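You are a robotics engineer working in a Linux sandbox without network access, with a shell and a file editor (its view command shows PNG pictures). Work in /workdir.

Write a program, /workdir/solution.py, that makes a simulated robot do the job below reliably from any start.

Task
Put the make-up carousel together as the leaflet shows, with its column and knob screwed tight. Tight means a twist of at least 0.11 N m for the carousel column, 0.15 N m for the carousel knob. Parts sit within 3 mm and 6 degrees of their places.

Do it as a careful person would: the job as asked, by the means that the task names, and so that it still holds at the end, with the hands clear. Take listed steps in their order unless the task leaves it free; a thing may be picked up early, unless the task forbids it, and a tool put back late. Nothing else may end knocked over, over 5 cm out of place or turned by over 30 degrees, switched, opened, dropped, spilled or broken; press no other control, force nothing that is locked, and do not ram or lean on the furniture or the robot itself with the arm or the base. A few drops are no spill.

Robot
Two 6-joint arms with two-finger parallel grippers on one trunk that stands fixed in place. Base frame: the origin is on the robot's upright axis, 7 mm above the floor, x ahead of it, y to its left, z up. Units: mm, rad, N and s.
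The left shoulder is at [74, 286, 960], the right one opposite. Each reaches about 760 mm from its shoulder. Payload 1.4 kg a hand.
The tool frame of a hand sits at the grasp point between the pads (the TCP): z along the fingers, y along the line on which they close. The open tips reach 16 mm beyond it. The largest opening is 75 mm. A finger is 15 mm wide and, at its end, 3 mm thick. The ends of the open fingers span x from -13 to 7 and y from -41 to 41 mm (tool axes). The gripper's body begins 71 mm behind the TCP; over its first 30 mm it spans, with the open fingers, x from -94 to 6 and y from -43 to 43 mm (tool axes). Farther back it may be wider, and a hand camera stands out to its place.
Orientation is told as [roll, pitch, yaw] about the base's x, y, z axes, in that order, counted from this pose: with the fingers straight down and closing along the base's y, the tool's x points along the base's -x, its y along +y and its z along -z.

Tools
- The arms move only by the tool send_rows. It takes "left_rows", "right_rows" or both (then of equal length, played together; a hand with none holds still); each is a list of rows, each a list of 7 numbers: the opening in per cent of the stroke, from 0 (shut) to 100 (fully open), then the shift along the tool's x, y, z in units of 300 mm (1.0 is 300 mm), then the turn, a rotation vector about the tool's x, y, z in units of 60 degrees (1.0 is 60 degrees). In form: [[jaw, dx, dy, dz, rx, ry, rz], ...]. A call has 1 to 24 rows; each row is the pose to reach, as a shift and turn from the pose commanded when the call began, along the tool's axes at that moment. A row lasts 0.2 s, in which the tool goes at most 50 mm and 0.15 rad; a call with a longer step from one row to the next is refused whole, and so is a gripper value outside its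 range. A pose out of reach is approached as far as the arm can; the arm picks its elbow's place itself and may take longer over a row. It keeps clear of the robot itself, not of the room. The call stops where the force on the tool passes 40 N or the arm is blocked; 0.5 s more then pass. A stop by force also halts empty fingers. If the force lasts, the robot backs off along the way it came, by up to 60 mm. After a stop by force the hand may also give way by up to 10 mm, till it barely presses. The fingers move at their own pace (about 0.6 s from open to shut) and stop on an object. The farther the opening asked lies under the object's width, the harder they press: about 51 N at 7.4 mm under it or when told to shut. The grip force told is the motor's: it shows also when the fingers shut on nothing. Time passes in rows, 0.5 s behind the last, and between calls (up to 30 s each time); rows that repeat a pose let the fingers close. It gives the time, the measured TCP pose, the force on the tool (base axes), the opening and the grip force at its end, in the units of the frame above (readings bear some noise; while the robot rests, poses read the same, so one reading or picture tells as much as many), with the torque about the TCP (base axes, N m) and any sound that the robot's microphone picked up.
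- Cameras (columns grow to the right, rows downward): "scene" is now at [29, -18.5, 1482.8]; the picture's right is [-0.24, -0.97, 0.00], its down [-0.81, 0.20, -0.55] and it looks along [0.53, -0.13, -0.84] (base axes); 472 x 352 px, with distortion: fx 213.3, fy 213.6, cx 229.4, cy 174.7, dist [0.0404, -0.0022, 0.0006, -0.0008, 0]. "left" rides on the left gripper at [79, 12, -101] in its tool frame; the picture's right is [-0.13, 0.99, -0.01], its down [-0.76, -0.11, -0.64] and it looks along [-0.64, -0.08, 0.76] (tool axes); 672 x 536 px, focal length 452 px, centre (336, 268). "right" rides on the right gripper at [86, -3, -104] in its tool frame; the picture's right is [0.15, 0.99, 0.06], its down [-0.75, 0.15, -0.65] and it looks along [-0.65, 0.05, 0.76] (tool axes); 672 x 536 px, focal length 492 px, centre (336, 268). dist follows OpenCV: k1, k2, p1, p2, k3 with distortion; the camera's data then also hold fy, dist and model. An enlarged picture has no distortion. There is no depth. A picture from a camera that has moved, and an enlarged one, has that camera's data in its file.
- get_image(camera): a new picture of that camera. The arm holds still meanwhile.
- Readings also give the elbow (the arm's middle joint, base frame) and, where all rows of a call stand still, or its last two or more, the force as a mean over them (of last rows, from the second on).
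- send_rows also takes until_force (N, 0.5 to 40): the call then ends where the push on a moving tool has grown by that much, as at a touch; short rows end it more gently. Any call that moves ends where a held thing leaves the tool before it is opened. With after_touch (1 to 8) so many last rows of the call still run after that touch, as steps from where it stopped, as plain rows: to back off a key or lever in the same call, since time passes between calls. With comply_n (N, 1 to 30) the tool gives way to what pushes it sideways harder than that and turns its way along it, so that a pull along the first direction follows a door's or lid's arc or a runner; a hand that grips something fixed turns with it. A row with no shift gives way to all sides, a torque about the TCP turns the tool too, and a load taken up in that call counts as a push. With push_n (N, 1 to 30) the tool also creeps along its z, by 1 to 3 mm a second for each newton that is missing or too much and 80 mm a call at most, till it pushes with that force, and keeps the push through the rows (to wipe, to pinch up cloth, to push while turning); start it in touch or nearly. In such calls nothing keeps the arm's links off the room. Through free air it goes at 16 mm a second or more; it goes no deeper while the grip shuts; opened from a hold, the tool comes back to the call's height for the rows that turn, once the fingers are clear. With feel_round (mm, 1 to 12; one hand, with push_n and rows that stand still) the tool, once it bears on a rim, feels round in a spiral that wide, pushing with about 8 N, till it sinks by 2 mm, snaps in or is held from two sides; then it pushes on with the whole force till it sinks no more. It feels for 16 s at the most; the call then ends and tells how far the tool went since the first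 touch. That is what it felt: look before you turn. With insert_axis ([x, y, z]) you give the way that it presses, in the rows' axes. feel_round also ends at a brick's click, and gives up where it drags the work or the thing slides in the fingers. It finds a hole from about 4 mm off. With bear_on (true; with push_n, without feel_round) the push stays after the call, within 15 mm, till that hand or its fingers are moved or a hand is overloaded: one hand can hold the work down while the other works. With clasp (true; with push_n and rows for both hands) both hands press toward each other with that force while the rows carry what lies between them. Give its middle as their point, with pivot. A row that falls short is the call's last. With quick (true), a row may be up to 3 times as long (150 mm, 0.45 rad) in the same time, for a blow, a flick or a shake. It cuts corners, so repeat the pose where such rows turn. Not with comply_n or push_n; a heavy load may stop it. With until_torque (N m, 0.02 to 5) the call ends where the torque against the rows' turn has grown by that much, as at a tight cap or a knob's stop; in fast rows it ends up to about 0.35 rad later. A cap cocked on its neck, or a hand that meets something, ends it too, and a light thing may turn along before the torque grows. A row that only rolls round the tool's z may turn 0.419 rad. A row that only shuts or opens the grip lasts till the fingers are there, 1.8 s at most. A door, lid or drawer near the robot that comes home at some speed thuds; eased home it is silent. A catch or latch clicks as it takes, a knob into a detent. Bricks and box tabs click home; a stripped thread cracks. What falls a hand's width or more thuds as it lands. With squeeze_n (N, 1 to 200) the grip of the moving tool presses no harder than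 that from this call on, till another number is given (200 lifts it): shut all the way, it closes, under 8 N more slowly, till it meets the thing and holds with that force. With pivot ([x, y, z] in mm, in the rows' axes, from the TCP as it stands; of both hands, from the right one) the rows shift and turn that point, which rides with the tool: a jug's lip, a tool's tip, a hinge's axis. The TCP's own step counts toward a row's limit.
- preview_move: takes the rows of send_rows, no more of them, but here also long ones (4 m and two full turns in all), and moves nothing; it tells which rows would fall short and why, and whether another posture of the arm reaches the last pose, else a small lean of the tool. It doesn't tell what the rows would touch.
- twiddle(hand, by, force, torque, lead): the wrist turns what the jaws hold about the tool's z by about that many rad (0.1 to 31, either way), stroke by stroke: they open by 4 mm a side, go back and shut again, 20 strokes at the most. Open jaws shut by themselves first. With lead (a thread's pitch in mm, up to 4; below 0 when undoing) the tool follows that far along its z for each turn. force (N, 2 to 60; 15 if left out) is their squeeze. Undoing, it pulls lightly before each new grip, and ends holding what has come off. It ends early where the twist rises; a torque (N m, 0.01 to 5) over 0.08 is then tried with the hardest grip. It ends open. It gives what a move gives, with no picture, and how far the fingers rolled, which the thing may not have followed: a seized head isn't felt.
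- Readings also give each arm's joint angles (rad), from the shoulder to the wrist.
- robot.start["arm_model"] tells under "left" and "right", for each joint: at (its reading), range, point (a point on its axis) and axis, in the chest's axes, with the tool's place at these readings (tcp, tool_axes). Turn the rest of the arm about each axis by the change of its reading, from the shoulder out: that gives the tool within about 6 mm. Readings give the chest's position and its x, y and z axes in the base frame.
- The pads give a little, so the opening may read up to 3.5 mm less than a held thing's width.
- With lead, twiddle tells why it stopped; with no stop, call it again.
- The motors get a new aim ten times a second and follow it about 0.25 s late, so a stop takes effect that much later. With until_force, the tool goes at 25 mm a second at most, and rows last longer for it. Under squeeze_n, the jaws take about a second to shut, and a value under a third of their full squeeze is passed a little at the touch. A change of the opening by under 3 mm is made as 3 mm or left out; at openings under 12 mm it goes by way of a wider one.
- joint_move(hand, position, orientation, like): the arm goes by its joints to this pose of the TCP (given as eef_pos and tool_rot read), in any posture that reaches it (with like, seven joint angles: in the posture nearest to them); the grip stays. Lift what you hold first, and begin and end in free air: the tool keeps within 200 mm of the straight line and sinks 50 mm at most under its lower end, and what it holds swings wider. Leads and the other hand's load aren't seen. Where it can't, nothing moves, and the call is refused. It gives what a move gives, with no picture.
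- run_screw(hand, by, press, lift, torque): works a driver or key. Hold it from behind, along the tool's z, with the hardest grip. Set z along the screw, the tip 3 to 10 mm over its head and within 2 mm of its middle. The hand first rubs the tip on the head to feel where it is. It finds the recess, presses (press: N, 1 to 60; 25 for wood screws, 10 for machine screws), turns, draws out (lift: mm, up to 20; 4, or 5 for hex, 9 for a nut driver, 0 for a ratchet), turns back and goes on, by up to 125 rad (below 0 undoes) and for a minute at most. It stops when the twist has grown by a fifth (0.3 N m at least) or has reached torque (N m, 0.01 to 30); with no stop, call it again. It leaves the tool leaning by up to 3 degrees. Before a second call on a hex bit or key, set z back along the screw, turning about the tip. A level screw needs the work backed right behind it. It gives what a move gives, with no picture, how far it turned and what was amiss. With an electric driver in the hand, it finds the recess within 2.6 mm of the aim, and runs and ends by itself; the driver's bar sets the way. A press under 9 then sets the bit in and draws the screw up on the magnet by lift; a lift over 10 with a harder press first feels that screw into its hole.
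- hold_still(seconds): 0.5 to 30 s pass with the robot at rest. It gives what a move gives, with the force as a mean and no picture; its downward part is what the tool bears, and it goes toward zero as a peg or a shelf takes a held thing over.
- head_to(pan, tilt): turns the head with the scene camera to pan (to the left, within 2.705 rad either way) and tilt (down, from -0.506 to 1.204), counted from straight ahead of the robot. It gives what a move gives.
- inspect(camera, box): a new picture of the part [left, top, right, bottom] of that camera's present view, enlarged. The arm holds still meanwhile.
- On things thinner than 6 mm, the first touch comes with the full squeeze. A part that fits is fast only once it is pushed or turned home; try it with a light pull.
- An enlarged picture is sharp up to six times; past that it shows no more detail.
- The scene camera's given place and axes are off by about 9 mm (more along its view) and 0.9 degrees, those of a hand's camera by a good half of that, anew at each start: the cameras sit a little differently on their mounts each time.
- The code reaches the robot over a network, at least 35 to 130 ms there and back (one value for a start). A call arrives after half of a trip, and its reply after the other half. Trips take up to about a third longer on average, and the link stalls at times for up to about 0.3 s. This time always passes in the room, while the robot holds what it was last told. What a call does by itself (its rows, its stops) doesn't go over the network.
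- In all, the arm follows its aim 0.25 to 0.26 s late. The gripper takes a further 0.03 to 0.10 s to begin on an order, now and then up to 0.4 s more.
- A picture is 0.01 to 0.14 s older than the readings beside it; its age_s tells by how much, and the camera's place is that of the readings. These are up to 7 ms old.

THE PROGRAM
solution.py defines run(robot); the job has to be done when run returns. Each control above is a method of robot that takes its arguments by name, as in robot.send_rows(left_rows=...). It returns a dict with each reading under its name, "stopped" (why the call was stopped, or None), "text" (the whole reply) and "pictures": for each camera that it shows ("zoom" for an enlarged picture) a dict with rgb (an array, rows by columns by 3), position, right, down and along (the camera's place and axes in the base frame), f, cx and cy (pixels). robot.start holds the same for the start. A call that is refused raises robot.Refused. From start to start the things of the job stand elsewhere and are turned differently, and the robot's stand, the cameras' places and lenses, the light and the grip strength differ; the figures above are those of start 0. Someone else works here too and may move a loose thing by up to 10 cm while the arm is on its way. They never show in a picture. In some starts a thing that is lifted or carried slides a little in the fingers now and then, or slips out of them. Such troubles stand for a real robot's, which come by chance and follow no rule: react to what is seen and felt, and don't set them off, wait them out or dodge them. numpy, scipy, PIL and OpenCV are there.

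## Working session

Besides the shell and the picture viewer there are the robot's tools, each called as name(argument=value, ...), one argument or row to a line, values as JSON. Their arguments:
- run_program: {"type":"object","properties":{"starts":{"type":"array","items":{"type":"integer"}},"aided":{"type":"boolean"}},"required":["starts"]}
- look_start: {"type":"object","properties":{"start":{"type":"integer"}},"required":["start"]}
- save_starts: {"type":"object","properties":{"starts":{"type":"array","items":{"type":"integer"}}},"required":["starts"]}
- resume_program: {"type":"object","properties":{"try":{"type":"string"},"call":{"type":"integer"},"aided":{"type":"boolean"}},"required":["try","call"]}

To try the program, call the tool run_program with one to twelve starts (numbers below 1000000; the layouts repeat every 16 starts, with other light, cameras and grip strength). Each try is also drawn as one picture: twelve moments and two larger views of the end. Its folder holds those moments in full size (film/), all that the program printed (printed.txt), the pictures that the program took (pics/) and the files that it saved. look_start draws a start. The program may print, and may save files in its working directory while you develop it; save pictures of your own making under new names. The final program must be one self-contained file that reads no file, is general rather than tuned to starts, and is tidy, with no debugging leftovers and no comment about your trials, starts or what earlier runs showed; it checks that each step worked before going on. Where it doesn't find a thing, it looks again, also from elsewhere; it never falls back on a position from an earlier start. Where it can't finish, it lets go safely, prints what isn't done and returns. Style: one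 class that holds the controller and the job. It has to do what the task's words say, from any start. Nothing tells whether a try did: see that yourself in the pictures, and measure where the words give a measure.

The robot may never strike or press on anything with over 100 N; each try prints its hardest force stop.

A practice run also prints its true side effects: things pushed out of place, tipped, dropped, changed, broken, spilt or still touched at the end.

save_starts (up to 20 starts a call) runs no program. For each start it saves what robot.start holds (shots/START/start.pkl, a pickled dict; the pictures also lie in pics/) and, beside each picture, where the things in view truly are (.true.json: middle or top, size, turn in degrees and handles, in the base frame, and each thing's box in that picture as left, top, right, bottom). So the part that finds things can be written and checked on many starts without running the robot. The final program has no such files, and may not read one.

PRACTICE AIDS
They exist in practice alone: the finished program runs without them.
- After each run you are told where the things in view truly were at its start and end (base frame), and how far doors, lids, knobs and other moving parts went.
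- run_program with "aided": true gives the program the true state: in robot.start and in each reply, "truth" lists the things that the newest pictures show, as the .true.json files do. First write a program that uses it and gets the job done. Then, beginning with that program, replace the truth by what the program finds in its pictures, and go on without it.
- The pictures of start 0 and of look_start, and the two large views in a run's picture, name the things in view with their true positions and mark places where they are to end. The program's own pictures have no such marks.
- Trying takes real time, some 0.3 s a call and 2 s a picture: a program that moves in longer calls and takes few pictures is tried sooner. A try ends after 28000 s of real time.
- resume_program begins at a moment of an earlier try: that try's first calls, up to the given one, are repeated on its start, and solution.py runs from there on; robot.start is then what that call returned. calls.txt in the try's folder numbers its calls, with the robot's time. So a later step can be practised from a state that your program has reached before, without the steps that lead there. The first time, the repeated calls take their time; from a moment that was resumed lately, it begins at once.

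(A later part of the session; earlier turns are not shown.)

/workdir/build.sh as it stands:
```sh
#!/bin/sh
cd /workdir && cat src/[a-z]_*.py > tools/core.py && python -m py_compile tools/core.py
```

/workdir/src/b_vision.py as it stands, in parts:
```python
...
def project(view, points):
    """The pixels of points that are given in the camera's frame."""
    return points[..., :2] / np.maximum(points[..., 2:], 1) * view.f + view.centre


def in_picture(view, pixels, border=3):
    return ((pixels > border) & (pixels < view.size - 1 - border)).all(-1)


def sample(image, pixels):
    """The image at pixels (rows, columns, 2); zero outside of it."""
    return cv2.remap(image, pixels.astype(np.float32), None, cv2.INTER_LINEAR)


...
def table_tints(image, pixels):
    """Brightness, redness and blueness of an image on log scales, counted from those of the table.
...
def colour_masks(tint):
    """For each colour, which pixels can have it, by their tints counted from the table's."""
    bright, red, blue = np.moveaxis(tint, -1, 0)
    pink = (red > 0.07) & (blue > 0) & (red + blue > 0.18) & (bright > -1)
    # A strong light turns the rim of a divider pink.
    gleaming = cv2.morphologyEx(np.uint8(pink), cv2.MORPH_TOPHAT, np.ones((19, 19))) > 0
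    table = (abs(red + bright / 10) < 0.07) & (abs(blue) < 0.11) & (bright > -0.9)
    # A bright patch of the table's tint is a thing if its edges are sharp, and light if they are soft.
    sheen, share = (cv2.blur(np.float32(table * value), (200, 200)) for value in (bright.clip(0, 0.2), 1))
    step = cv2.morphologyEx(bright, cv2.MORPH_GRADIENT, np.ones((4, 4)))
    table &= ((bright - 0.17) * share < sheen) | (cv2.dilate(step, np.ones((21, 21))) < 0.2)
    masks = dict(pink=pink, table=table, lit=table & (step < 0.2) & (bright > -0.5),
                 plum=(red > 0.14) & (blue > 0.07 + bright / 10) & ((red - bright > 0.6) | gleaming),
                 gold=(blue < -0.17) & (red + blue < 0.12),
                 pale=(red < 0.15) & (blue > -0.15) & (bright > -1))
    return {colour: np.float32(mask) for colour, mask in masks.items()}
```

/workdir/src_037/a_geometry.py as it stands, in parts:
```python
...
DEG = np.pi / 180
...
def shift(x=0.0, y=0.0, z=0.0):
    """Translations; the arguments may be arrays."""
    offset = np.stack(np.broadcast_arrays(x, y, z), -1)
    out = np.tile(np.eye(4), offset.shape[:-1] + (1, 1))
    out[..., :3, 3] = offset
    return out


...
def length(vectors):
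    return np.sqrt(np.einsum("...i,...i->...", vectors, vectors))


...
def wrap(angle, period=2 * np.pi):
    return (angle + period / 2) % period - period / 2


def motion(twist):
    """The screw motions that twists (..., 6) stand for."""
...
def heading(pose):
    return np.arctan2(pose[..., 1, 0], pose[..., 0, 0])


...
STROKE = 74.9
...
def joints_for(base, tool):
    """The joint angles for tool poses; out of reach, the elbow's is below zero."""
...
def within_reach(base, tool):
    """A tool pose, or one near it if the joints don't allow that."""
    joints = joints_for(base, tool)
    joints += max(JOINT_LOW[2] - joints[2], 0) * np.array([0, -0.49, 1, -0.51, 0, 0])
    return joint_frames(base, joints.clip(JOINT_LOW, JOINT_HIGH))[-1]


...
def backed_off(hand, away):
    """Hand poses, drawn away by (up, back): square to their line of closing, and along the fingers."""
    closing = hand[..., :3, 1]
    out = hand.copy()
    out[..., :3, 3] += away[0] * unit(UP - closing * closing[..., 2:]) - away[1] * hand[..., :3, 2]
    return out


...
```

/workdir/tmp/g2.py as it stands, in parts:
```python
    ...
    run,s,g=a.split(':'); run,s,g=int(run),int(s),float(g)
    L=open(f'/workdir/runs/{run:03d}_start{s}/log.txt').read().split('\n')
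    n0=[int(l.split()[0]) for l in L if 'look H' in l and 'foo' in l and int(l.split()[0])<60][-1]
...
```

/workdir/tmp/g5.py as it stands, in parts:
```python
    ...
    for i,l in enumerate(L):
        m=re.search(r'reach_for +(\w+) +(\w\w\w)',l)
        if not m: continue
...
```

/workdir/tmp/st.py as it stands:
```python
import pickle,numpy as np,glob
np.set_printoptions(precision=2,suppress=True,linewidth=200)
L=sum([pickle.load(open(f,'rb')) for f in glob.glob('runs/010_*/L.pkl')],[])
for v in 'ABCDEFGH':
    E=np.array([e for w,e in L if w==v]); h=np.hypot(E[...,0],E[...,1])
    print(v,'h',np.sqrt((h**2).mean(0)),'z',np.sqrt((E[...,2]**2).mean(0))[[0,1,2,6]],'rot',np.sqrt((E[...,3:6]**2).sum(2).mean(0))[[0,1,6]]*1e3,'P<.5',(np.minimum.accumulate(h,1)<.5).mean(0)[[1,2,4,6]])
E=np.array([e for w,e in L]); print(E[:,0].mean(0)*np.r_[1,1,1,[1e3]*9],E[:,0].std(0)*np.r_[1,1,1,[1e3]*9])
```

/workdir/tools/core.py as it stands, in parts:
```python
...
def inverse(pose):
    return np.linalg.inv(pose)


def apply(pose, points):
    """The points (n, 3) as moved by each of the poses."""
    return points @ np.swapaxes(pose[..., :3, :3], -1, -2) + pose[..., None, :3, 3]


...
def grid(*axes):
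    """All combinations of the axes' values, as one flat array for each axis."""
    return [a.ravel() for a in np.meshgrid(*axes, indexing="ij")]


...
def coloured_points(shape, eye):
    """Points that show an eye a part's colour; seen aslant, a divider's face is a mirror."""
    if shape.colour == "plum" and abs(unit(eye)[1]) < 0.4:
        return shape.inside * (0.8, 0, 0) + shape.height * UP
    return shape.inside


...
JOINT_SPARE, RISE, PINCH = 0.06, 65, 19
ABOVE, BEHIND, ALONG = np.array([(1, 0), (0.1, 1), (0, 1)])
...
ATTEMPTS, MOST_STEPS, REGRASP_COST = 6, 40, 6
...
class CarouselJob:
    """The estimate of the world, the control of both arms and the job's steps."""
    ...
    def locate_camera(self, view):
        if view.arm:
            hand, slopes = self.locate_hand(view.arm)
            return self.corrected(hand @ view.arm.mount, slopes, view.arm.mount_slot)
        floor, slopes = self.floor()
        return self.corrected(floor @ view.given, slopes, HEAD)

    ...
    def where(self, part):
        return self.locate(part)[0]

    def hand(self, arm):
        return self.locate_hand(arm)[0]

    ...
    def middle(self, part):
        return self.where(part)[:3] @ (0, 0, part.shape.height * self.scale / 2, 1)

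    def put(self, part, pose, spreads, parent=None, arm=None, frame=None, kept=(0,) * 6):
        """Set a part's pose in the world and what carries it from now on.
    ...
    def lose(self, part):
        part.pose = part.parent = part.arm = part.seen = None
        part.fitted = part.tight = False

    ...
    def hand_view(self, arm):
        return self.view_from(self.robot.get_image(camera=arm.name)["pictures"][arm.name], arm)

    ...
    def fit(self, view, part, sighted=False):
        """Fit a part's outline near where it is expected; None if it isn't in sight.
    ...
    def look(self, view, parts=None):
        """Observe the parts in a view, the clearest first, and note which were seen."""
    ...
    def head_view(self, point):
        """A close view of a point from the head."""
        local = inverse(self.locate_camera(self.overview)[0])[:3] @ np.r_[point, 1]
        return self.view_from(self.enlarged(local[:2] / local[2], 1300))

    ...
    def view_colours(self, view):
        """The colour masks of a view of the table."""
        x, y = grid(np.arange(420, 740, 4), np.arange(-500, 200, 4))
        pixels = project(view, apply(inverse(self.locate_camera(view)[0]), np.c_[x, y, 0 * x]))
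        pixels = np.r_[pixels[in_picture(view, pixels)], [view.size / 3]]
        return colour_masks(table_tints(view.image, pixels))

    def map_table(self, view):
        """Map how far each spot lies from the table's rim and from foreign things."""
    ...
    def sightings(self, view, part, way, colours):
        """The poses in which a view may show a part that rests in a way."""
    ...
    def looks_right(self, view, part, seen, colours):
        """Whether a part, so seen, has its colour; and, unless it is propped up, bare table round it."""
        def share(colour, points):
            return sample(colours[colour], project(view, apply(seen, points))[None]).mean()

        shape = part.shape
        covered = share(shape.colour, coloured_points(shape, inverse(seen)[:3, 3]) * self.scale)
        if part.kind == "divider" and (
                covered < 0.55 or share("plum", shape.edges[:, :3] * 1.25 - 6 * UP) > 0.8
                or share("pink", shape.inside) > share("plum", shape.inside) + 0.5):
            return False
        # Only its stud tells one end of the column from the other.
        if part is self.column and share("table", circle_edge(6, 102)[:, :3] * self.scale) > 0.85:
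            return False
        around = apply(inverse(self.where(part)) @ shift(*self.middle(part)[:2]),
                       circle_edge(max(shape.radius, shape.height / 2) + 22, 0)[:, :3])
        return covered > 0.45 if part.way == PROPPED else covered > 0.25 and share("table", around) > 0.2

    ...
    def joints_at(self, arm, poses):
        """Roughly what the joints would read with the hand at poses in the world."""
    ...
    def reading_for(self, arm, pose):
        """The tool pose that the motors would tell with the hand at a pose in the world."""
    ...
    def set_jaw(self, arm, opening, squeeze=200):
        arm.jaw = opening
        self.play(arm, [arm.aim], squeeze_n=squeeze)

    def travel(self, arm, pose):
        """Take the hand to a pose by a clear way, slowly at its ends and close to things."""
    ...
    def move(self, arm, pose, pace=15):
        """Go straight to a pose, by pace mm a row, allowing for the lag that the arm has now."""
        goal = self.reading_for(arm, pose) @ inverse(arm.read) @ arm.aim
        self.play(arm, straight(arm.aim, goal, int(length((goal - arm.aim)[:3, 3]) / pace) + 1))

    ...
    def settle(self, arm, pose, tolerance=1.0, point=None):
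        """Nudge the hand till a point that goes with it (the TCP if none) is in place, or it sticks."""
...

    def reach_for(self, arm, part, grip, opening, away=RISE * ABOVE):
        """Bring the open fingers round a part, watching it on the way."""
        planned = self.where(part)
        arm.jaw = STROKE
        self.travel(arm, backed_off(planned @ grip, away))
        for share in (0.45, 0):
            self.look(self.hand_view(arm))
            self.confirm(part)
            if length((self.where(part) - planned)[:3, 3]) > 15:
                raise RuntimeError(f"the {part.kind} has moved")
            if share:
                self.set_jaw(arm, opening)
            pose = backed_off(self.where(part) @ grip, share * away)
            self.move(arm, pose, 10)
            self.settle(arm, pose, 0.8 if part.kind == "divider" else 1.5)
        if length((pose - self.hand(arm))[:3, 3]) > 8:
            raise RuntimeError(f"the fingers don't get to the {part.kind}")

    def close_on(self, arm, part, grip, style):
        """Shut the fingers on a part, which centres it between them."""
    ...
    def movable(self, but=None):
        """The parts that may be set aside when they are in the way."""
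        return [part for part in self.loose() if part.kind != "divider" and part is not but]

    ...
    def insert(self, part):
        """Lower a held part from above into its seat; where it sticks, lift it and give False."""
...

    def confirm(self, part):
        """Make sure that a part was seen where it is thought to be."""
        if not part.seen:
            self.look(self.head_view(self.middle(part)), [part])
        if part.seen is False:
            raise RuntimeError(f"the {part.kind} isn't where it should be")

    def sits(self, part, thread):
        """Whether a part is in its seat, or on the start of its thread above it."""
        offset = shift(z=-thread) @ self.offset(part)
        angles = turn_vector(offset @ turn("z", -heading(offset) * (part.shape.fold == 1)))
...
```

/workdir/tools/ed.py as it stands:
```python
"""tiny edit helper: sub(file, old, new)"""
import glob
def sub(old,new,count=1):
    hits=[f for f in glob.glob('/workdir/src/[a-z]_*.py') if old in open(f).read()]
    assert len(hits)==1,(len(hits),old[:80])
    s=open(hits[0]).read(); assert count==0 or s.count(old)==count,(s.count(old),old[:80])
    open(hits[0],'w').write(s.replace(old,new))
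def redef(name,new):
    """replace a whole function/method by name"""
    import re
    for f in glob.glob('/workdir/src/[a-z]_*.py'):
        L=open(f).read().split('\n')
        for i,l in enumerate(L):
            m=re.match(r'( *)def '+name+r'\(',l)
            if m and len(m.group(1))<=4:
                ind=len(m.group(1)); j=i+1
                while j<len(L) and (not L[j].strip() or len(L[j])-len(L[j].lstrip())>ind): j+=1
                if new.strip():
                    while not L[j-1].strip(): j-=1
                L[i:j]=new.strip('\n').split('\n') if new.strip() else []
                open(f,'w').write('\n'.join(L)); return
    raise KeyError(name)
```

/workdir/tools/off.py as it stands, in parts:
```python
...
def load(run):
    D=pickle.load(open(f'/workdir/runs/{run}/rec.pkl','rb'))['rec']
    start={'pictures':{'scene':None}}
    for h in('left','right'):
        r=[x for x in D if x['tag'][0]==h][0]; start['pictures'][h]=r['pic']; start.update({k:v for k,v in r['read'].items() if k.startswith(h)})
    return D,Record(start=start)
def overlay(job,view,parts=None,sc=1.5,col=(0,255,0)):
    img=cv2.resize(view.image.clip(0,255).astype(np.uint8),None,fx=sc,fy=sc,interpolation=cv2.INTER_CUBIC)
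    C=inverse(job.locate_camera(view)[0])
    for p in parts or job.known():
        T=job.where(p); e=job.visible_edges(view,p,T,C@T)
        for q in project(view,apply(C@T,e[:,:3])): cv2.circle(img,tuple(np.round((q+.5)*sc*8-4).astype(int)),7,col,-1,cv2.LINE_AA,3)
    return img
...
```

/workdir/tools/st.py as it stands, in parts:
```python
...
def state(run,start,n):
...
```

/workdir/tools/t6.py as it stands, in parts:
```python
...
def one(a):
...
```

```bash
cd /workdir && cat src/d_motion.py
```

```text
    # ------------------------------------------------------------ planning

    def other(self, arm):
        return self.arms[arm is self.arms[0]]

    def held(self, arm):
        return next((part for part in self.known() if part.arm is arm), None)

    def scaled(self, poses):
        """Poses within a part of scale 1, for the parts' true size."""
        out = poses.copy()
        out[..., :3, 3] *= self.scale
        return out

    def joints_at(self, arm, poses):
        """Roughly what the joints would read with the hand at poses in the world."""
        base, twist = self.floor()[0] @ arm.base, self.state[arm.base_slot]
        plain = joints_for(base, poses)
        change = joints_for(base @ motion(twist), poses) - plain
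        change *= ELBOW_SLACK / np.maximum(abs(change[..., 2:3]), ELBOW_SLACK)
        errors = self.state[arm.error_slot][:JOINT_ERRORS.size].reshape(6, -1) * JOINT_ERRORS
        return plain + change - errors[:, 0] + (twist[5], 0, 0, 0, 0, 0)

    def reading_for(self, arm, pose):
        """The tool pose that the motors would tell with the hand at a pose in the world."""
        read = joint_frames(arm.base, self.joints_at(arm, pose).clip(JOINT_LOW, JOINT_HIGH))[-1]
        for _ in range(6):
            joints = joints_for(arm.base, read).clip(JOINT_LOW, JOINT_HIGH)
            twists = error_twists(joint_frames(arm.base, joints), joints, arm.directions)
            there = Record(**{**vars(arm), "read": read, "joints": joints, "twists": twists})
            read = read @ inverse(self.hand(there)) @ pose
        return read

    def gaps(self, arm, balls, ignored=()):
        """How far each of an arm's balls is from all else, up to some centimetres."""
        points, radii = balls[..., :3].reshape(-1, 3), balls[..., 3].ravel()
        foreign = np.hypot(on_map(self.free_room, points),
                           np.maximum(points[:, 2] - FOREIGN_HEIGHT, 0))
        distance = np.min([points[:, 2], foreign, length(points[:, :2]) - TRUNK_RADIUS], 0)
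        for part in self.known():
            if part.arm is not arm and part not in ignored:
                reach = np.hypot(part.shape.radius, part.shape.height / 2) + 45
                near = length(points - self.middle(part)) < reach + radii
                distance[near] = np.minimum(distance[near], self.distance(part, points[near]))
        if self.other(arm) not in ignored:
            others = self.robot_balls(self.other(arm))
            others = np.r_[others[:56:7], others[others[:, 3] > 8]]
            low, high = others[:, :3].min(0) - 130, others[:, :3].max(0) + 130
            near = ((points > low) & (points < high)).all(1)
            apart = (cdist(points[near], others[:, :3]) - others[:, 3]).min(1) - ARMS_APART
            distance[near] = np.minimum(distance[near], apart)
        return (distance - radii).reshape(balls.shape[:-1])

    def moving_balls(self, arm, opening):
        """Balls round a hand, with more to spare away from its tips, in tool axes."""
        balls = hand_balls(opening, arm.mount[:3, 3])
        balls[:, 3] += np.clip(-balls[:, 2] / 20, 0, 3)
        return balls

    def balls_at(self, arm, poses, opening):
        """Balls round an arm and its hand, for hand poses in the world."""
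        links = arm_balls(joint_frames(self.floor()[0] @ arm.base, self.joints_at(arm, poses)))
        return np.concatenate([move_balls(poses, self.moving_balls(arm, opening)), links], -2)

    def pose_costs(self, arm, poses, opening, ignored=()):
        """How awkward each hand pose is; infinite if it is impossible."""
        shape, poses = poses.shape[:-2], poses.reshape(-1, 4, 4)
        balls = self.moving_balls(arm, opening)
        costs, room = np.full(len(poses), np.inf), joint_room(self.joints_at(arm, poses))
        above_table = (poses[:, 2, :3] @ balls[:, :3].T + poses[:, 2, 3:] > balls[:, 3]).all(1)
        good = np.flatnonzero((room > JOINT_SPARE) & above_table)
        for some in (good[first:first + 1000] for first in range(0, len(good), 1000)):
            body = self.balls_at(arm, poses[some], opening)
            gaps = self.gaps(arm, body, ignored)
            cost = (3 * np.maximum(0.3 - room[some], 0)
                    + 0.02 * length(np.maximum(np.minimum(2 * body[..., 3], 10) - gaps, 0)))
            costs[some] = np.where(gaps.min(1) > 0, cost, np.inf)
        # Each mishap makes it likelier that things are done another way.
        return costs.reshape(shape) + 0.2 * self.mishaps * self.random.random(shape)

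    def approach_costs(self, arm, poses, opening, ignored=(), away=RISE * ABOVE):
        """The costs of hand poses with the way to them, at whose start the fingers are wide open."""
        costs = self.pose_costs(arm, poses, opening, ignored)
        for share, width in ((1, STROKE), (0.5, opening), (0.2, opening)):
            good = np.isfinite(costs)
            costs[good] = np.maximum(costs[good], self.pose_costs(
                arm, backed_off(poses[good], share * away), width, ignored))
        return costs

    def grips(self, part, style):
        """The hand's poses on a part, in its frame, by way and by spin or roll; and the ways' costs."""
        ways = self.scaled(style.contacts)[:, None] @ style.rolls @ style.hands[:, None]
        balls = move_balls(ways, self.moving_balls(self.arms[0], self.opening_for(style)))
        gaps = self.scale * distance_to(part.shape, balls[..., :3].reshape(-1, 3) / self.scale)
        clear = (gaps.reshape(balls.shape[:-1]) > balls[..., 3]).all((2, 3))
        poses = style.spins[:, None] @ ways[clear][:, None]
        return Record(style=style, poses=poses.reshape(clear.sum(), -1, 4, 4),
                      costs=(style.costs * clear)[clear])

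    def opening_for(self, style):
        return min(style.opening * self.scale, STROKE)

    def holding_costs(self, part, poses, hands):
        """How awkward it is to hold a part so; the way onto a stud has to be well in sight."""
        return lean_costs(hands) + sight_costs(hands) * (part.shape.colour == "gold") * (poses[..., 2, 3] > 40)

    def grip_costs(self, part, poses, grips):
        """The costs of grips on a part at some poses, by arm, pose, way and spin."""
        hands = poses[:, None, None] @ grips.poses
        return grips.costs[:, None] + self.holding_costs(part, poses[:, None, None], hands) + [
            self.approach_costs(arm, hands, self.opening_for(grips.style), (part, self.other(arm)))
            for arm in self.arms]

    def clear_way(self, arm, pose):
        """Joint angles along a way to a hand pose that keeps arm and load clear; and how clear.

        A load is carried low and away from the table's rim.
        """
        if joint_room(self.joints_at(arm, pose)) < -JOINT_SPARE:
            raise RuntimeError(f"the {arm.name} arm doesn't reach that far")
        balls, load = self.moving_balls(arm, max(arm.opening, arm.jaw)), self.held(arm)
        if load:
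            skin = np.r_[thinned(np.vstack(load.shape.pieces), 90), load.shape.inside[:20]]
            balls = np.r_[balls, np.c_[apply(load.pose, skin * self.scale), np.full(len(skin), 2)]]
        base = self.floor()[0] @ arm.base
        ends = np.array([arm.joints, joints_for(arm.base, self.reading_for(arm, pose))])
        errors = joints_for(base, np.array([self.hand(arm), pose])) - ends
        share = np.linspace(0, 1, 33)
        eased = share ** 2 * (3 - 2 * share)
        blend = np.c_[1 - eased, eased]
        bumps = np.c_[4 * share * (1 - share), 12 * share * (1 - share) ** 4, 12 * share ** 4 * (1 - share)]
        best, detours = None, LOADED_DETOURS if load else EMPTY_DETOURS
        for effort in range(300):
            detour = (detours[effort] if effort < len(detours) else best.detour
                      + self.random.normal(0, 0.2, (3, 6)) * (self.random.random((3, 6)) < 0.25))
            way = (blend @ ends + bumps @ detour).clip(JOINT_LOW, JOINT_HIGH)
            frames = joint_frames(base, way + blend @ errors)
            gaps = self.gaps(arm, np.concatenate(
                [move_balls(frames[-1], balls), arm_balls(frames)], 1)).min(1)
            wanted = np.minimum(gaps[0] + 80 * share, max(gaps[-1], -8) + 80 * (1 - share))
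            lack = np.maximum(np.minimum(wanted, 25) - gaps, 0)
            if load:
                inland = on_map(self.table_room, frames[-1][:, :3, 3])
                lack += 0.2 * np.maximum(min(inland[0], inland[-1], 80) - inland, 0)
            cost = length(lack) + 5 * np.linalg.norm(detour)
            if not best or cost < best.cost:
                best = Record(cost=cost, detour=detour, way=way, gaps=gaps, lack=lack.max(),
                              clear=(gaps > np.minimum(wanted, 8) - 4).all())
            if best.lack < 2 + effort / 30 and best.clear:
                break
        if not best.clear:
            raise RuntimeError(f"the {arm.name} arm has no clear way")
        return best.way, best.gaps

    # ------------------------------------------------------------ moving

    def play(self, arm, poses, **options):
        """Send the tool through poses, given as its motors would read them."""
        way = [arm.aim]
        for pose in (within_reach(arm.base, pose) for pose in poses):
            step = inverse(way[-1]) @ pose
            rows = max(length(step[:3, 3]) / 48, length(turn_vector(step)) / 0.145)
            way += list(straight(way[-1], pose, int(rows) + 1))
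        for first in range(1, len(way), 24):
            some = np.array(way[first:first + 24])
            steps = inverse(arm.aim) @ some
            rows = np.c_[np.full(len(some), min(100 * arm.jaw / STROKE, 100)),
                         steps[:, :3, 3] / 300, turn_vector(steps) / (60 * DEG)]
            self.note(self.robot.send_rows(**{arm.name + "_rows": rows.tolist()}, **options))
            arm.aim = arm.read if self.reply["stopped"] else some[-1]
            # Fingers that slide round a fitted part are told as having lost it.
            if "held thing" in str(self.reply["stopped"]) and not self.held(arm):
                return
            if self.reply["stopped"]:
                raise RuntimeError(f"the {arm.name} arm was stopped: {self.reply['stopped']}")
            if "out of reach" in self.reply["text"] or length((arm.aim - arm.read)[:3, 3]) > 90:
                self.stay(arm)
                raise RuntimeError(f"the {arm.name} arm fell short")

    def stay(self, arm):
        """Make the pose that an arm has got to its aim."""
        arm.aim = arm.read
        position, orientation, like = (self.reply[f"{arm.name}_{reading}"]
                                       for reading in ("eef_pos", "tool_rot", "joint angles"))
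        with contextlib.suppress(self.robot.Refused):
            self.note(self.robot.joint_move(hand=arm.name, position=position,
                                            orientation=orientation, like=like))

    def relax(self, arm):
        self.play(arm, straight(arm.aim, arm.read, 2))

    def set_jaw(self, arm, opening, squeeze=200):
        arm.jaw = opening
        self.play(arm, [arm.aim], squeeze_n=squeeze)

    def travel(self, arm, pose):
        """Take the hand to a pose by a clear way, slowly at its ends and close to things."""
        way, gaps = self.clear_way(arm, pose)
        if self.held(arm):
            way += joints_for(arm.base, arm.aim) - arm.joints
        poses = joint_frames(arm.base, way)[-1]
        steps = inverse(poses[:-1]) @ poses[1:]
        sizes = np.maximum(length(steps[:, :3, 3]) / 44, length(turn_vector(steps)) / 0.135)
        rows = np.r_[0, np.cumsum(sizes / np.clip(np.minimum(gaps[:-1], gaps[1:]) / 50, 0.3, 1))]
        count = np.arange(1, int(rows[-1]) + 4)
        done = np.cumsum(np.minimum(count, count[::-1]).clip(None, 3))
        joints = np.transpose([np.interp(done / done[-1] * rows[-1], rows, each) for each in way.T])
        self.play(arm, joint_frames(arm.base, joints)[-1])

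    def move(self, arm, pose, pace=15):
        """Go straight to a pose, by pace mm a row, allowing for the lag that the arm has now."""
        goal = self.reading_for(arm, pose) @ inverse(arm.read) @ arm.aim
        self.play(arm, straight(arm.aim, goal, int(length((goal - arm.aim)[:3, 3]) / pace) + 1))

    def nudge(self, arm, *steps):
        """Shift the hand's aim slowly by one step after the other."""
        way = [arm.aim]
        for step in steps:
            way += list(straight(way[-1], shift(*step) @ way[-1], int(length(step) / 2.5) + 1))
        self.play(arm, way[1:])

    def wiggle(self, arm, radius):
        """Circle the hand's aim outward to a radius and back to where it was."""
        share = np.arange(1, 25) / 24
        radii, angles = radius * np.sin(np.pi * share), 6 * np.pi * share
        self.play(arm, shift(radii * np.cos(angles), radii * np.sin(angles)) @ arm.aim)

    def settle(self, arm, pose, tolerance=1.0, point=None):
        """Nudge the hand till a point that goes with it (the TCP if none) is in place, or it sticks."""
        local = np.r_[0, 0, 0, 1] if point is None else inverse(pose) @ np.r_[point, 1]
        lag = arm.aim - arm.read
        for _ in range(10):
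            hand = self.hand(arm)
            miss = (pose - hand)[:3] @ local
            if length((arm.aim - arm.read - lag)[:3, 3]) > 10:
                break
            if length(turn_vector(inverse(pose) @ hand)) > 0.016:
                self.move(arm, pose, 3)
            elif length(miss * (1, 1, 0.4)) > tolerance:
                self.play(arm, [shift(*miss * np.clip(length(miss) / 5, 0.55, 0.9)) @ arm.aim])
            else:
                break

    def park(self, arm):
        pose = (self.floor()[0] @ shift(170, 560 * arm.side, 1000)
                @ turn("z", 65 * DEG * arm.side) @ TOOL_DOWN)
        if length((pose - self.hand(arm))[:3, 3]) > 40:
            self.travel(arm, pose)
```

```bash
cd /workdir && grep -n "def joints_for" -A42 src/a_geometry.py | cut -c1-130; grep -n "def within_reach" -A12 src/a_geometry.py;  grep -n "JOINT_LOW\b.*=\|JOINT_HIGH.*=" src/a_geometry.py; cat > tmp/g6.py <<'E'
import sys; sys.path.insert(0,'/workdir/tools')
from st import *
for s,ns in ((1027,(618,631)),(1000,(737,750))):
  for n in ns:
    j,v=state(37,s,n); a=j.arms[1]; print(s,n,a.joints.round(2),j.hand(a)[:3,3].round(),j.joints_at(a,j.hand(a)).round(2), j.joints_at(a,shift(z=-35)@j.hand(a)).round(2), heading(j.where(j.upper))/DEG)
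j,v=state(37,1027,615); print(heading(j.where(j.upper))/DEG)
E
python tmp/g6.py
```

```text
180:def joints_for(base, tool):
181-    """The joint angles for tool poses; out of reach, the elbow's is below zero."""
182-    wrist = inverse(base) @ tool @ inverse(TOOL)
183-    yaw = np.arctan2(wrist[..., 1, 3], wrist[..., 0, 3])
184-    wrist = turn("z", -yaw) @ wrist
185-    pitch = np.arctan2(wrist[..., 0, 2], wrist[..., 2, 2]) % (2 * np.pi)
186-    out = wrist[..., 0, 3] - LINKS[1][0, 3] - WRIST * np.sin(pitch)
187-    up = wrist[..., 2, 3] - WRIST * np.cos(pitch)
188-    cosine = (out ** 2 + up ** 2 - UPPER_ARM ** 2 - FOREARM ** 2) / (2 * UPPER_ARM * FOREARM)
189-    elbow = np.arccos(np.clip(cosine, -1, 1)) - np.maximum(cosine - 1, 0)
190-    shoulder = np.arctan2(out, up) - np.arctan2(FOREARM * np.sin(elbow),
191-                                                UPPER_ARM + FOREARM * np.cos(elbow))
192-    return np.stack([yaw, shoulder, elbow, pitch - shoulder - elbow,
193-                     -np.arcsin(np.clip(wrist[..., 1, 2], -1, 1)),
194-                     np.arctan2(wrist[..., 1, 0], wrist[..., 1, 1])], -1)
195-
196-
197-def joint_room(joints):
198-    """How far the tightest joint is from its limit."""
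199-    return np.minimum(joints - JOINT_LOW, JOINT_HIGH - joints).min(-1)
200-
201-
202-def within_reach(base, tool):
203-    """A tool pose, or one near it if the joints don't allow that."""
204-    joints = joints_for(base, tool)
205-    joints += max(JOINT_LOW[2] - joints[2], 0) * np.array([0, -0.49, 1, -0.51, 0, 0])
206-    return joint_frames(base, joints.clip(JOINT_LOW, JOINT_HIGH))[-1]
207-
208-
209-def error_twists(frames, joints, directions):
210-    """For each joint, the twists that unit errors give the arm beyond it."""
211-    points = [frame[:3, 3] for frame in frames]
212-    centres = np.array([(points[1] + points[2]) / 2, (points[2] + points[3]) / 2,
213-                        points[4], points[5] + 57 * frames[5][:3, 2]])
214-    width = JOINT_ERRORS.shape[1]
215-    twists = np.zeros((6, 6, JOINT_ERRORS.size + len(BUILD_ERRORS)))
216-    for k, (axis, first) in enumerate(zip(JOINT_AXES, (0, 0, 1, 2, 3, 3))):
217-        carry = adjoint(frames[k] @ turn(axis, -joints[k]))
218-        screw = carry[:, 3 + "xyz".index(axis)]
219-        lever = LINK_WEIGHTS[first:] @ (centres[first:] - points[k]) / 1000
220-        q = joints[k] - JOINT_USUAL[k]
221-        load = lever[0] * screw[4] - lever[1] * screw[3]
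222-        terms = [1, q, np.sin(2 * q), np.cos(2 * q), load,
202:def within_reach(base, tool):
203-    """A tool pose, or one near it if the joints don't allow that."""
204-    joints = joints_for(base, tool)
205-    joints += max(JOINT_LOW[2] - joints[2], 0) * np.array([0, -0.49, 1, -0.51, 0, 0])
206-    return joint_frames(base, joints.clip(JOINT_LOW, JOINT_HIGH))[-1]
207-
208-
209-def error_twists(frames, joints, directions):
210-    """For each joint, the twists that unit errors give the arm beyond it."""
211-    points = [frame[:3, 3] for frame in frames]
212-    centres = np.array([(points[1] + points[2]) / 2, (points[2] + points[3]) / 2,
213-                        points[4], points[5] + 57 * frames[5][:3, 2]])
214-    width = JOINT_ERRORS.shape[1]
134:JOINT_LOW = np.array([-1.5, -0.65, 0.24, -1.28, -1.52, -2.04])
135:JOINT_HIGH = np.array([1.5, 2.04, 2.12, 1.73, 1.52, 2.04])
1027 618 [ 0.07  1.11  0.57  1.03 -0.01 -2.03] [ 682. -293.   83.] [ 0.07  1.11  0.57  1.04 -0.01 -2.03] [ 0.07  1.14  0.65  0.93 -0.01 -2.03] -55.40532096522327
1027 631 [ 0.08  1.15  0.64  0.92 -0.01 -2.04] [ 683. -290.   44.] [ 0.08  1.15  0.65  0.92 -0.01 -2.04] [ 0.08  1.21  0.68  0.83 -0.01 -2.04] -55.39693424831074
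1000 737 [ 0.18  1.13  0.59  1.21 -0.84 -1.26] [ 571. -108.   87.] [ 0.18  1.14  0.59  1.22 -0.83 -1.27] [ 0.18  1.19  0.64  1.13 -0.83 -1.27] 56.39059947855332
1000 750 [ 0.17  1.37  0.25  1.61 -0.88 -1.67] [ 554. -111.   46.] [ 0.17  1.38  0.25  1.62 -0.88 -1.68] [ 0.17  1.44  0.27  1.54 -0.88 -1.68] 56.407567308083465
-55.4022424748904
```

```bash
cd /workdir && python - <<'E'
import sys; sys.path.insert(0,'tools')
from ed import *
sub('''        change = joints_for(base @ motion(twist), poses) - plain
''','''        change = wrap(joints_for(base @ motion(twist), poses) - plain, 2 * np.pi)
''')
redef('confirm','''
    def confirm(self, part):
        """Make sure that a part was seen where it is thought to be."""
        missed = part.seen is False and part in self.movable()
        part.doubted |= missed
        if not part.seen:
            self.look(self.head_view(self.middle(part)), [part])
        if part.seen is False or (missed and not part.seen and self.mishaps < ATTEMPTS / 2):
            raise RuntimeError(f"the {part.kind} isn't where it should be")
''')
redef('reach_for','''
    def reach_for(self, arm, part, grip, opening, away=RISE * ABOVE):
        """Bring the open fingers round a part, watching it on the way."""
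        planned = self.where(part)
        arm.jaw = STROKE
        self.travel(arm, backed_off(planned @ grip, away))
        for share in (0.45, 0):
            self.look(self.hand_view(arm))
            self.confirm(part)
            pose = backed_off(self.where(part) @ grip, share * away)
            if length((self.where(part) - planned)[:3, 3]) > 15 or self.shortfall(arm, pose) > 5:
                raise RuntimeError(f"the {part.kind} has moved")
            if share:
                self.set_jaw(arm, opening)
            self.move(arm, pose, 10)
            self.settle(arm, pose, 0.8 if part.kind == "divider" else 1.5)
            if length((pose - self.hand(arm))[:3, 3]) > 8 + 10 * share:
                raise RuntimeError(f"the fingers don't get to the {part.kind}")
''')
sub('''    def gaps(self, arm, balls, ignored=()):''','''    def shortfall(self, arm, pose):
        """By how much a hand would miss a pose for the limits of its joints."""
        read = self.reading_for(arm, pose)
        return length((within_reach(arm.base, read) - read)[:3, 3])

    def gaps(self, arm, balls, ignored=()):''')
E
./build.sh; grep -n "def wrap" -A3 src/a_geometry.py; tools/lg.sh 037 1064 958 995 | cut -c1-120; tools/lg.sh 037 1000 1234 1283| cut -c1-120
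```

```text
60:def wrap(angle, period=2 * np.pi):
61-    return (angle + period / 2) % period - period / 2
62-
63-
961 look l 0.4 upp57 kno60 cup77
961 check_seat cup left 0
961 offset sits [0.1 -0.7 0.5 -0.5 0.1 -1.4]
961 CHECKPOINT lay_on ('cup',) True cpu 71
961 lay_on cup
961 take cup #2
961 pick cup view #2
961 reach_for left cup [-1.6 -6.1 53.6] 58.92
963 look l 0.1 cup78
966 settled 1 [1.2 0.4 0.5] 0.3d lag [-3. 0. -4.] room 0.59
967 look l 0.6 cup63
968 settled 0 [0.4 -0. -1. ] 0.4d lag [-3. 0. -3.] room 0.58
969 jaw 40.0 10.8
970 lift [-3.2 0.1 -6.4]
971 lift [0.6 -0.2 1.7]
972 lift [-1.4 0.1 -1.9]
973 look l 0.0 cup*!41
974 look H cup*71
974 bring_over cup #2 37.14
975 insert cup
976 look l 0.3 upp61 cup49 cup*!43 cup52 hol48
977 look H cup*?70 upp64
977 RAISE ('the cup has shifted in the fingers')
977 PRINT Trouble: the cup has shifted in the fingers.
977 recover
978 jaw 40.0 11.1
979 set_down cup #3
979 bring_over cup #3 65
981 look l 1.7 div45 div47 div46 cup*52(1.3,1d) cup57
982 look H cup*?70
983 settled 0 [0.2 -0.8 1.3] 0.3d lag [-1. 0. -5.] room 0.34
984 let_go cup [436.3 76.3 0. ] 
989 look l 0.6 div41 div48 div!37 cup65(1.2,0d) cup54(1.9,1d)
989 survey
1234 look l 0.3 cup80 cup83
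1234 check_seat cup left 0
1234 offset sits [0.1 -0.1 0.4 0. -0. -0.1]
1234 CHECKPOINT lay_on ('cup',) True cpu 101
1234 lay_on cup
1234 take cup #1
1234 pick cup view #2
1234 reach_for left cup [-4.7 8.1 49.6] 59.17
1236 look l 1.2 cup85
1242 settled 4 [-1.5 0.9 -5. ] 0.5d lag [1. -0. 5.] room 0.34
1243 look l 1.4 cup62
1245 settled 1 [-0.4 0.1 -1.1] 0.5d lag [-1. -0. -5.] room 0.37
1246 jaw 40.0 10.8
1247 lift [-0. 0.1 -7.3]
1248 lift [-3.7 1. -6.5]
1249 lift [1.6 -0.9 3.3]
1250 look l 0.2 cup*68(1.5,1d)
1251 look H cup*85
1251 bring_over cup #1 37.18
1252 insert cup
1253 look l 0.3 cup67 cup75 cup*55(7.7,1d)
1254 look H cup*?0
1255 settled 0 [0.5 1. -0.8] 0.2d lag [0. -0. -1.] room 0.56
1256 look l 0.3 cup67 cup*?0
1257 look H cup*?0
1258 settled 0 [0.6 -0.2 1. ] 0.3d lag [-0. -0. -2.] room 0.56
1264 lowered 9.7 True [1.8 -4.2 8.7 -2.5 -0.5] [-6. 6. -10.]
1269 lowered 3.2 True [1.2 -5.3 3. -3.3 -0.6] [-5. 6. -20.]
1269 lowered 3.2 True [1.2 -5.3 3. -3.3 -0.6] [-5. 6. -20.]
1269 lowered 3.2 True [1.2 -5.3 3. -3.3 -0.6] [-5. 6. -20.]
1270 lowered 2.5 True [1.7 -5.3 2.4 -3.4 -0.7] [-5. 6. -22.]
1270 lowered 2.5 True [1.7 -5.3 2.4 -3.4 -0.7] [-5. 6. -22.]
1270 offset insert [1.7 -5.3 2.4 -3.4 -0.7 0.3]
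1270 let_go cup [435.8 -149.3 154. ] [1,1,3,0.04,0.04,0.04] upper tier
1275 look l 0.0 cup57
1275 check_seat cup left 0
1275 offset sits [-0.2 0.1 0.2 0.4 0. -0. ]
1275 CHECKPOINT lay_on ('cup',) True cpu 103
1275 check_work
1275 survey
1283 look H low69 div64 div62 div64 upp65 kno65 cup82 cup82 cup81 hol57
1283 CHECKPOINT check_work () True cpu 103
1283 PRINT The carousel is built.
```

```bash
cd /workdir && python - <<'E'
import sys; sys.path.insert(0,'tools')
from ed import *
sub("wrap(joints_for(base @ motion(twist), poses) - plain, 2 * np.pi)","wrap(joints_for(base @ motion(twist), poses) - plain)")
E
./build.sh; cat > tmp/g7.py <<'E'
import sys; sys.path.insert(0,'/workdir/tools')
from st import *
for run,s in ((37,1076),(37,1060),(37,1008),(32,82)):
    L=open(f'/workdir/runs/{run:03d}_start{s}/log.txt').read().split('\n')
    n0=[int(l.split()[0]) for l in L if 'look H' in l and 'foo' in l and 'upp' in l and int(l.split()[0])<60][-1]
    j,v=state(run,s,n0); j.prepared=False; j.mishaps=0; j.map_table(v); C=j.view_colours(v); j.lose(j.knob)
    G=j.sightings(v,j.knob,0,C)
    for g in G[:3]:
        out=[]
        for k in range(6):
            j.random=np.random.default_rng(k); p=j.knob; p.marked,p.upright,p.way=True,np.inf,0
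            j.put(p,g,(3,3,.6,.03,.03,.12)); f=j.fit(v,p,True); out.append((round(f.score,2),bool(j.looks_right(v,p,f.pose,C)))); p.pose=None
        print(s,g[:2,3].round(),g[:2,2].round(2),' '.join(f'{a}{"" if b else "x"}' for a,b in out))
E
python tmp/g7.py; grep -h "found knob" runs/037_start{1076,1060,1008}/log.txt | head -8 | cut -c1-100
```

```text
1076 [419.  38.] [0. 1.] 0.52 0.52 0.53 0.53 0.52 0.41
1076 [422.  78.] [ 0.17 -0.98] 0.38 0.37 0.37 0.34 0.34 0.37
1076 [312. 497.] [ 0.87 -0.5 ] 0.38x 0.42 0.37x 0.4 0.38x 0.41
1060 [425.  35.] [0.17 0.98] 0.51 0.47 0.48 0.51 0.52 0.49
1060 [428.  75.] [ 0.17 -0.98] 0.33 0.34 0.33 0.32 0.34 0.3
1060 [460.  61.] [-1.  0.] 0.3 0.35 0.34 0.3 0.31 0.35
1008 [440.  20.] [-0.94 -0.34] 0.65 0.65 0.64 0.65 0.65 0.64
1008 [401.   9.] [0.94 0.34] 0.32x 0.33x 0.32 0.31 0.33x 0.3
1008 [403.  28.] [ 0.34 -0.94] 0.31x 0.35x 0.35x 0.31x 0.36x 0.32x
82 [497.  27.] [0.17 0.98] 0.62 0.61 0.61 0.62 0.62 0.62
82 [529.  55.] [-1.  0.] 0.39 0.41 0.41 0.4 0.4 0.39
82 [491.  65.] [ 0.17 -0.98] 0.46 0.41 0.43 0.45 0.43 0.41
 789  975   found knob [0, 1, 2] 2s (2, [484.0, -42.0, 159.0], -0.18, True)
 131  202   found knob [0, 1, 2] 1s
 708  967   found knob [0, 1] 1s (0, [417.0, 16.0, 15.0], 0.04, False)
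 805 1138   found knob [0, 1, 2] 1s
 811 1138   found knob [0, 1, 2] 1s
 814 1151   found knob [0, 1, 2] 1s
 817 1161   found knob [0, 1, 2] 0s
 820 1171   found knob [0, 1, 2] 0s
```

```bash
cd /workdir && cat > tmp/g8.py <<'E'
import sys; sys.path.insert(0,'/workdir/tools')
from st import *
R=[]
for d in sorted(glob.glob('/workdir/runs/037_start*')+glob.glob('/workdir/runs/032_start*')+glob.glob('/workdir/runs/021_start*')):
    run,s=int(d.split('/')[-1][:3]),int(d.split('start')[-1])
    L=open(d+'/log.txt').read().split('\n')
    n0=[int(l.split()[0]) for l in L if 'CHECKPOINT prepare' in l][0]
    n0=[int(l.split()[0]) for l in L if 'look H' in l and int(l.split()[0])<=n0 and 'foo' in l and 'upp' in l and 'cup' in l and int(l.split()[0])<60][-1]
    j,v=state(run,s,n0); j.state,P=pickle.load(open(f'tmp/t6_{s}.pkl','rb'))
    cam=inverse(j.locate_camera(v)[0]); x, y = grid(np.arange(420, 740, 4), np.arange(-500, 200, 4))
    px=project(v,apply(cam,np.c_[x,y,0*x])); px=px[in_picture(v,px)]; t=table_tints(v.image,px)
    br,red,blue=np.moveaxis(t,-1,0)
    M=[(blue<-.17)&(red+blue<.12),(red-blue>.2)&(red+blue<.12),(blue<-.17+red.clip(0,.1))&(red+blue<.14)]
    for k,pose in P:
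        if k in('knob','column') and pose is not None:
            seen=cam@pose; pts=project(v,apply(seen,coloured_points(SHAPES[k],inverse(seen)[:3,3])*j.scale))
            R.append([s,k]+[round(float(sample(np.float32(m),pts[None]).mean()),2) for m in M]+[round(float(sample(np.float32(m),px[None]).mean()),3) for m in M])
for r in sorted(R,key=lambda r:r[2])[:8]: print(r)
print(sorted(R,key=lambda r:r[5]-r[7])[:3])
E
python tmp/g8.py
```

```text
[1008, 'knob', 0.29, 0.35, 0.44, 0.02, 0.022, 0.022]
[72, 'knob', 0.39, 0.37, 0.44, 0.034, 0.035, 0.036]
[76, 'column', 0.59, 0.49, 0.6, 0.024, 0.027, 0.029]
[1027, 'knob', 0.6, 0.75, 0.76, 0.011, 0.013, 0.013]
[8, 'column', 0.63, 0.68, 0.72, 0.006, 0.007, 0.008]
[4, 'knob', 0.66, 0.68, 0.69, 0.018, 0.022, 0.024]
[77, 'knob', 0.66, 0.76, 0.78, 0.008, 0.011, 0.013]
[1079, 'column', 0.68, 0.72, 0.74, 0.018, 0.021, 0.022]
[[74, 'column', 1.0, 1.0, 1.0, 0.029, 0.04, 0.043], [74, 'knob', 0.9, 0.91, 0.93, 0.029, 0.04, 0.043], [66, 'column', 1.0, 1.0, 1.0, 0.022, 0.031, 0.035]]
```

```bash
cd /workdir && python - <<'E'
import sys; sys.path.insert(0,'tools')
from ed import *
sub("gold=(blue < -0.17) & (red + blue < 0.12),","gold=(blue < red.clip(0, 0.1) - 0.17) & (red + blue < 0.14),")
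sub('covered > 0.25 and share("table", around) > 0.2','covered > 0.2 and share("table", around) > 0.2')
E
./build.sh; cp -r src src_038; cat tmp/stage.json tmp/resume.txt; cat solution.py | head -30; timeout 500 python tools/t6.py $(ls -d runs/037_start* | sed 's/.*start/37:/') $(ls -d runs/032_start* | sed 's/.*start/32:/') 2>&1 | grep -v "lost \[\] off \[\]" | cut -c1-150
```

```text
{}
import sys; sys.path.insert(0,'/workdir/tools')
from dev import *
def run(robot): resume(robot) if robot.start['time_s']>1 else main(robot)
37:1003 5s lost [] off [('divider', 42)]
37:1076 4s lost ['knob'] off []
32:66 5s lost [] off [('divider', 62), ('divider', 48)]
32:76 4s lost [] off [('divider', 30)]
32:82 4s lost [] off [('divider', 58), ('divider', 44)]cat: tmp/resume.txt: No such file or directory
```

```bash
cd /workdir && cat > tmp/g9.py <<'E'
import sys; sys.path.insert(0,'/workdir/tools')
import t6
from st import *
f=CarouselJob.fit
def fit(self,view,part,sighted=False):
    r=f(self,view,part,sighted)
    if part.kind=='knob' and r: print(self.where(part)[:2,3].round(),self.where(part)[:2,2].round(2),round(r.score,2))
    return r
CarouselJob.fit=fit
print(t6.one('37:1076'))
j,v=state(37,1076,44); p=project(v,apply(inverse(j.locate_camera(v)[0]),j.middle(j.knob)[None]))[0]
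cv2.imwrite('tmp/a.png',np.hstack([cv2.getRectSubPix(overlay(j,v,sc=6),(400,300),tuple(p*6)),cv2.resize(cv2.getRectSubPix(v.image.astype(np.uint8),(67,50),tuple(p)),(400,300),interpolation=cv2.INTER_CUBIC)])[...,::-1])
E
python tmp/g9.py
```

```text
[419.  35.] [-0.  1.] 0.45
[422.  77.] [ 0.17 -0.98] 0.35
[ 642. -312.] [-0.5  -0.87] 0.45
[ 562. -395.] [0.64 0.77] 0.42
[411.  64.] [1. 0.] 0.3
[ 647. -322.] [-0.77 -0.64] 0.39
[312. 497.] [ 0.87 -0.5 ] 0.37
[431.  35.] [-0.  1.] 0.43
[416.  64.] [0. 0.] 0.45
[ 626. -320.] [0. 0.] 0.39
[ 563. -380.] [0. 0.] 0.37
[428.  67.] [0. 0.] 0.36
[320. 484.] [0. 0.] 0.18
[419.  49.] [0. 0.] 0.35
[407.  49.] [0. 0.] 0.4
[434.  46.] [0. 0.] 0.36
37:1076 5s lost ['knob'] off []Traceback (most recent call last):
  File "/workdir/tmp/g9.py", line 11, in <module>
    j,v=state(37,1076,44); p=project(v,apply(inverse(j.locate_camera(v)[0]),j.middle(j.knob)[None]))[0]
        ~~~~~^^^^^^^^^^^^
  File "/workdir/tools/st.py", line 5, in state
    d,v,parts=pickle.load(open(f'/workdir/runs/{run:03d}_start{start}/v{n:04d}.pkl','rb'))
                          ~~~~^^^^^^^^^^^^^^^^^^^^^^^^^^^^^^^^^^^^^^^^^^^^^^^^^^^^^^^^^^^
FileNotFoundError: [Errno 2] No such file or directory: '/workdir/runs/037_start1076/v0044.pkl'
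```

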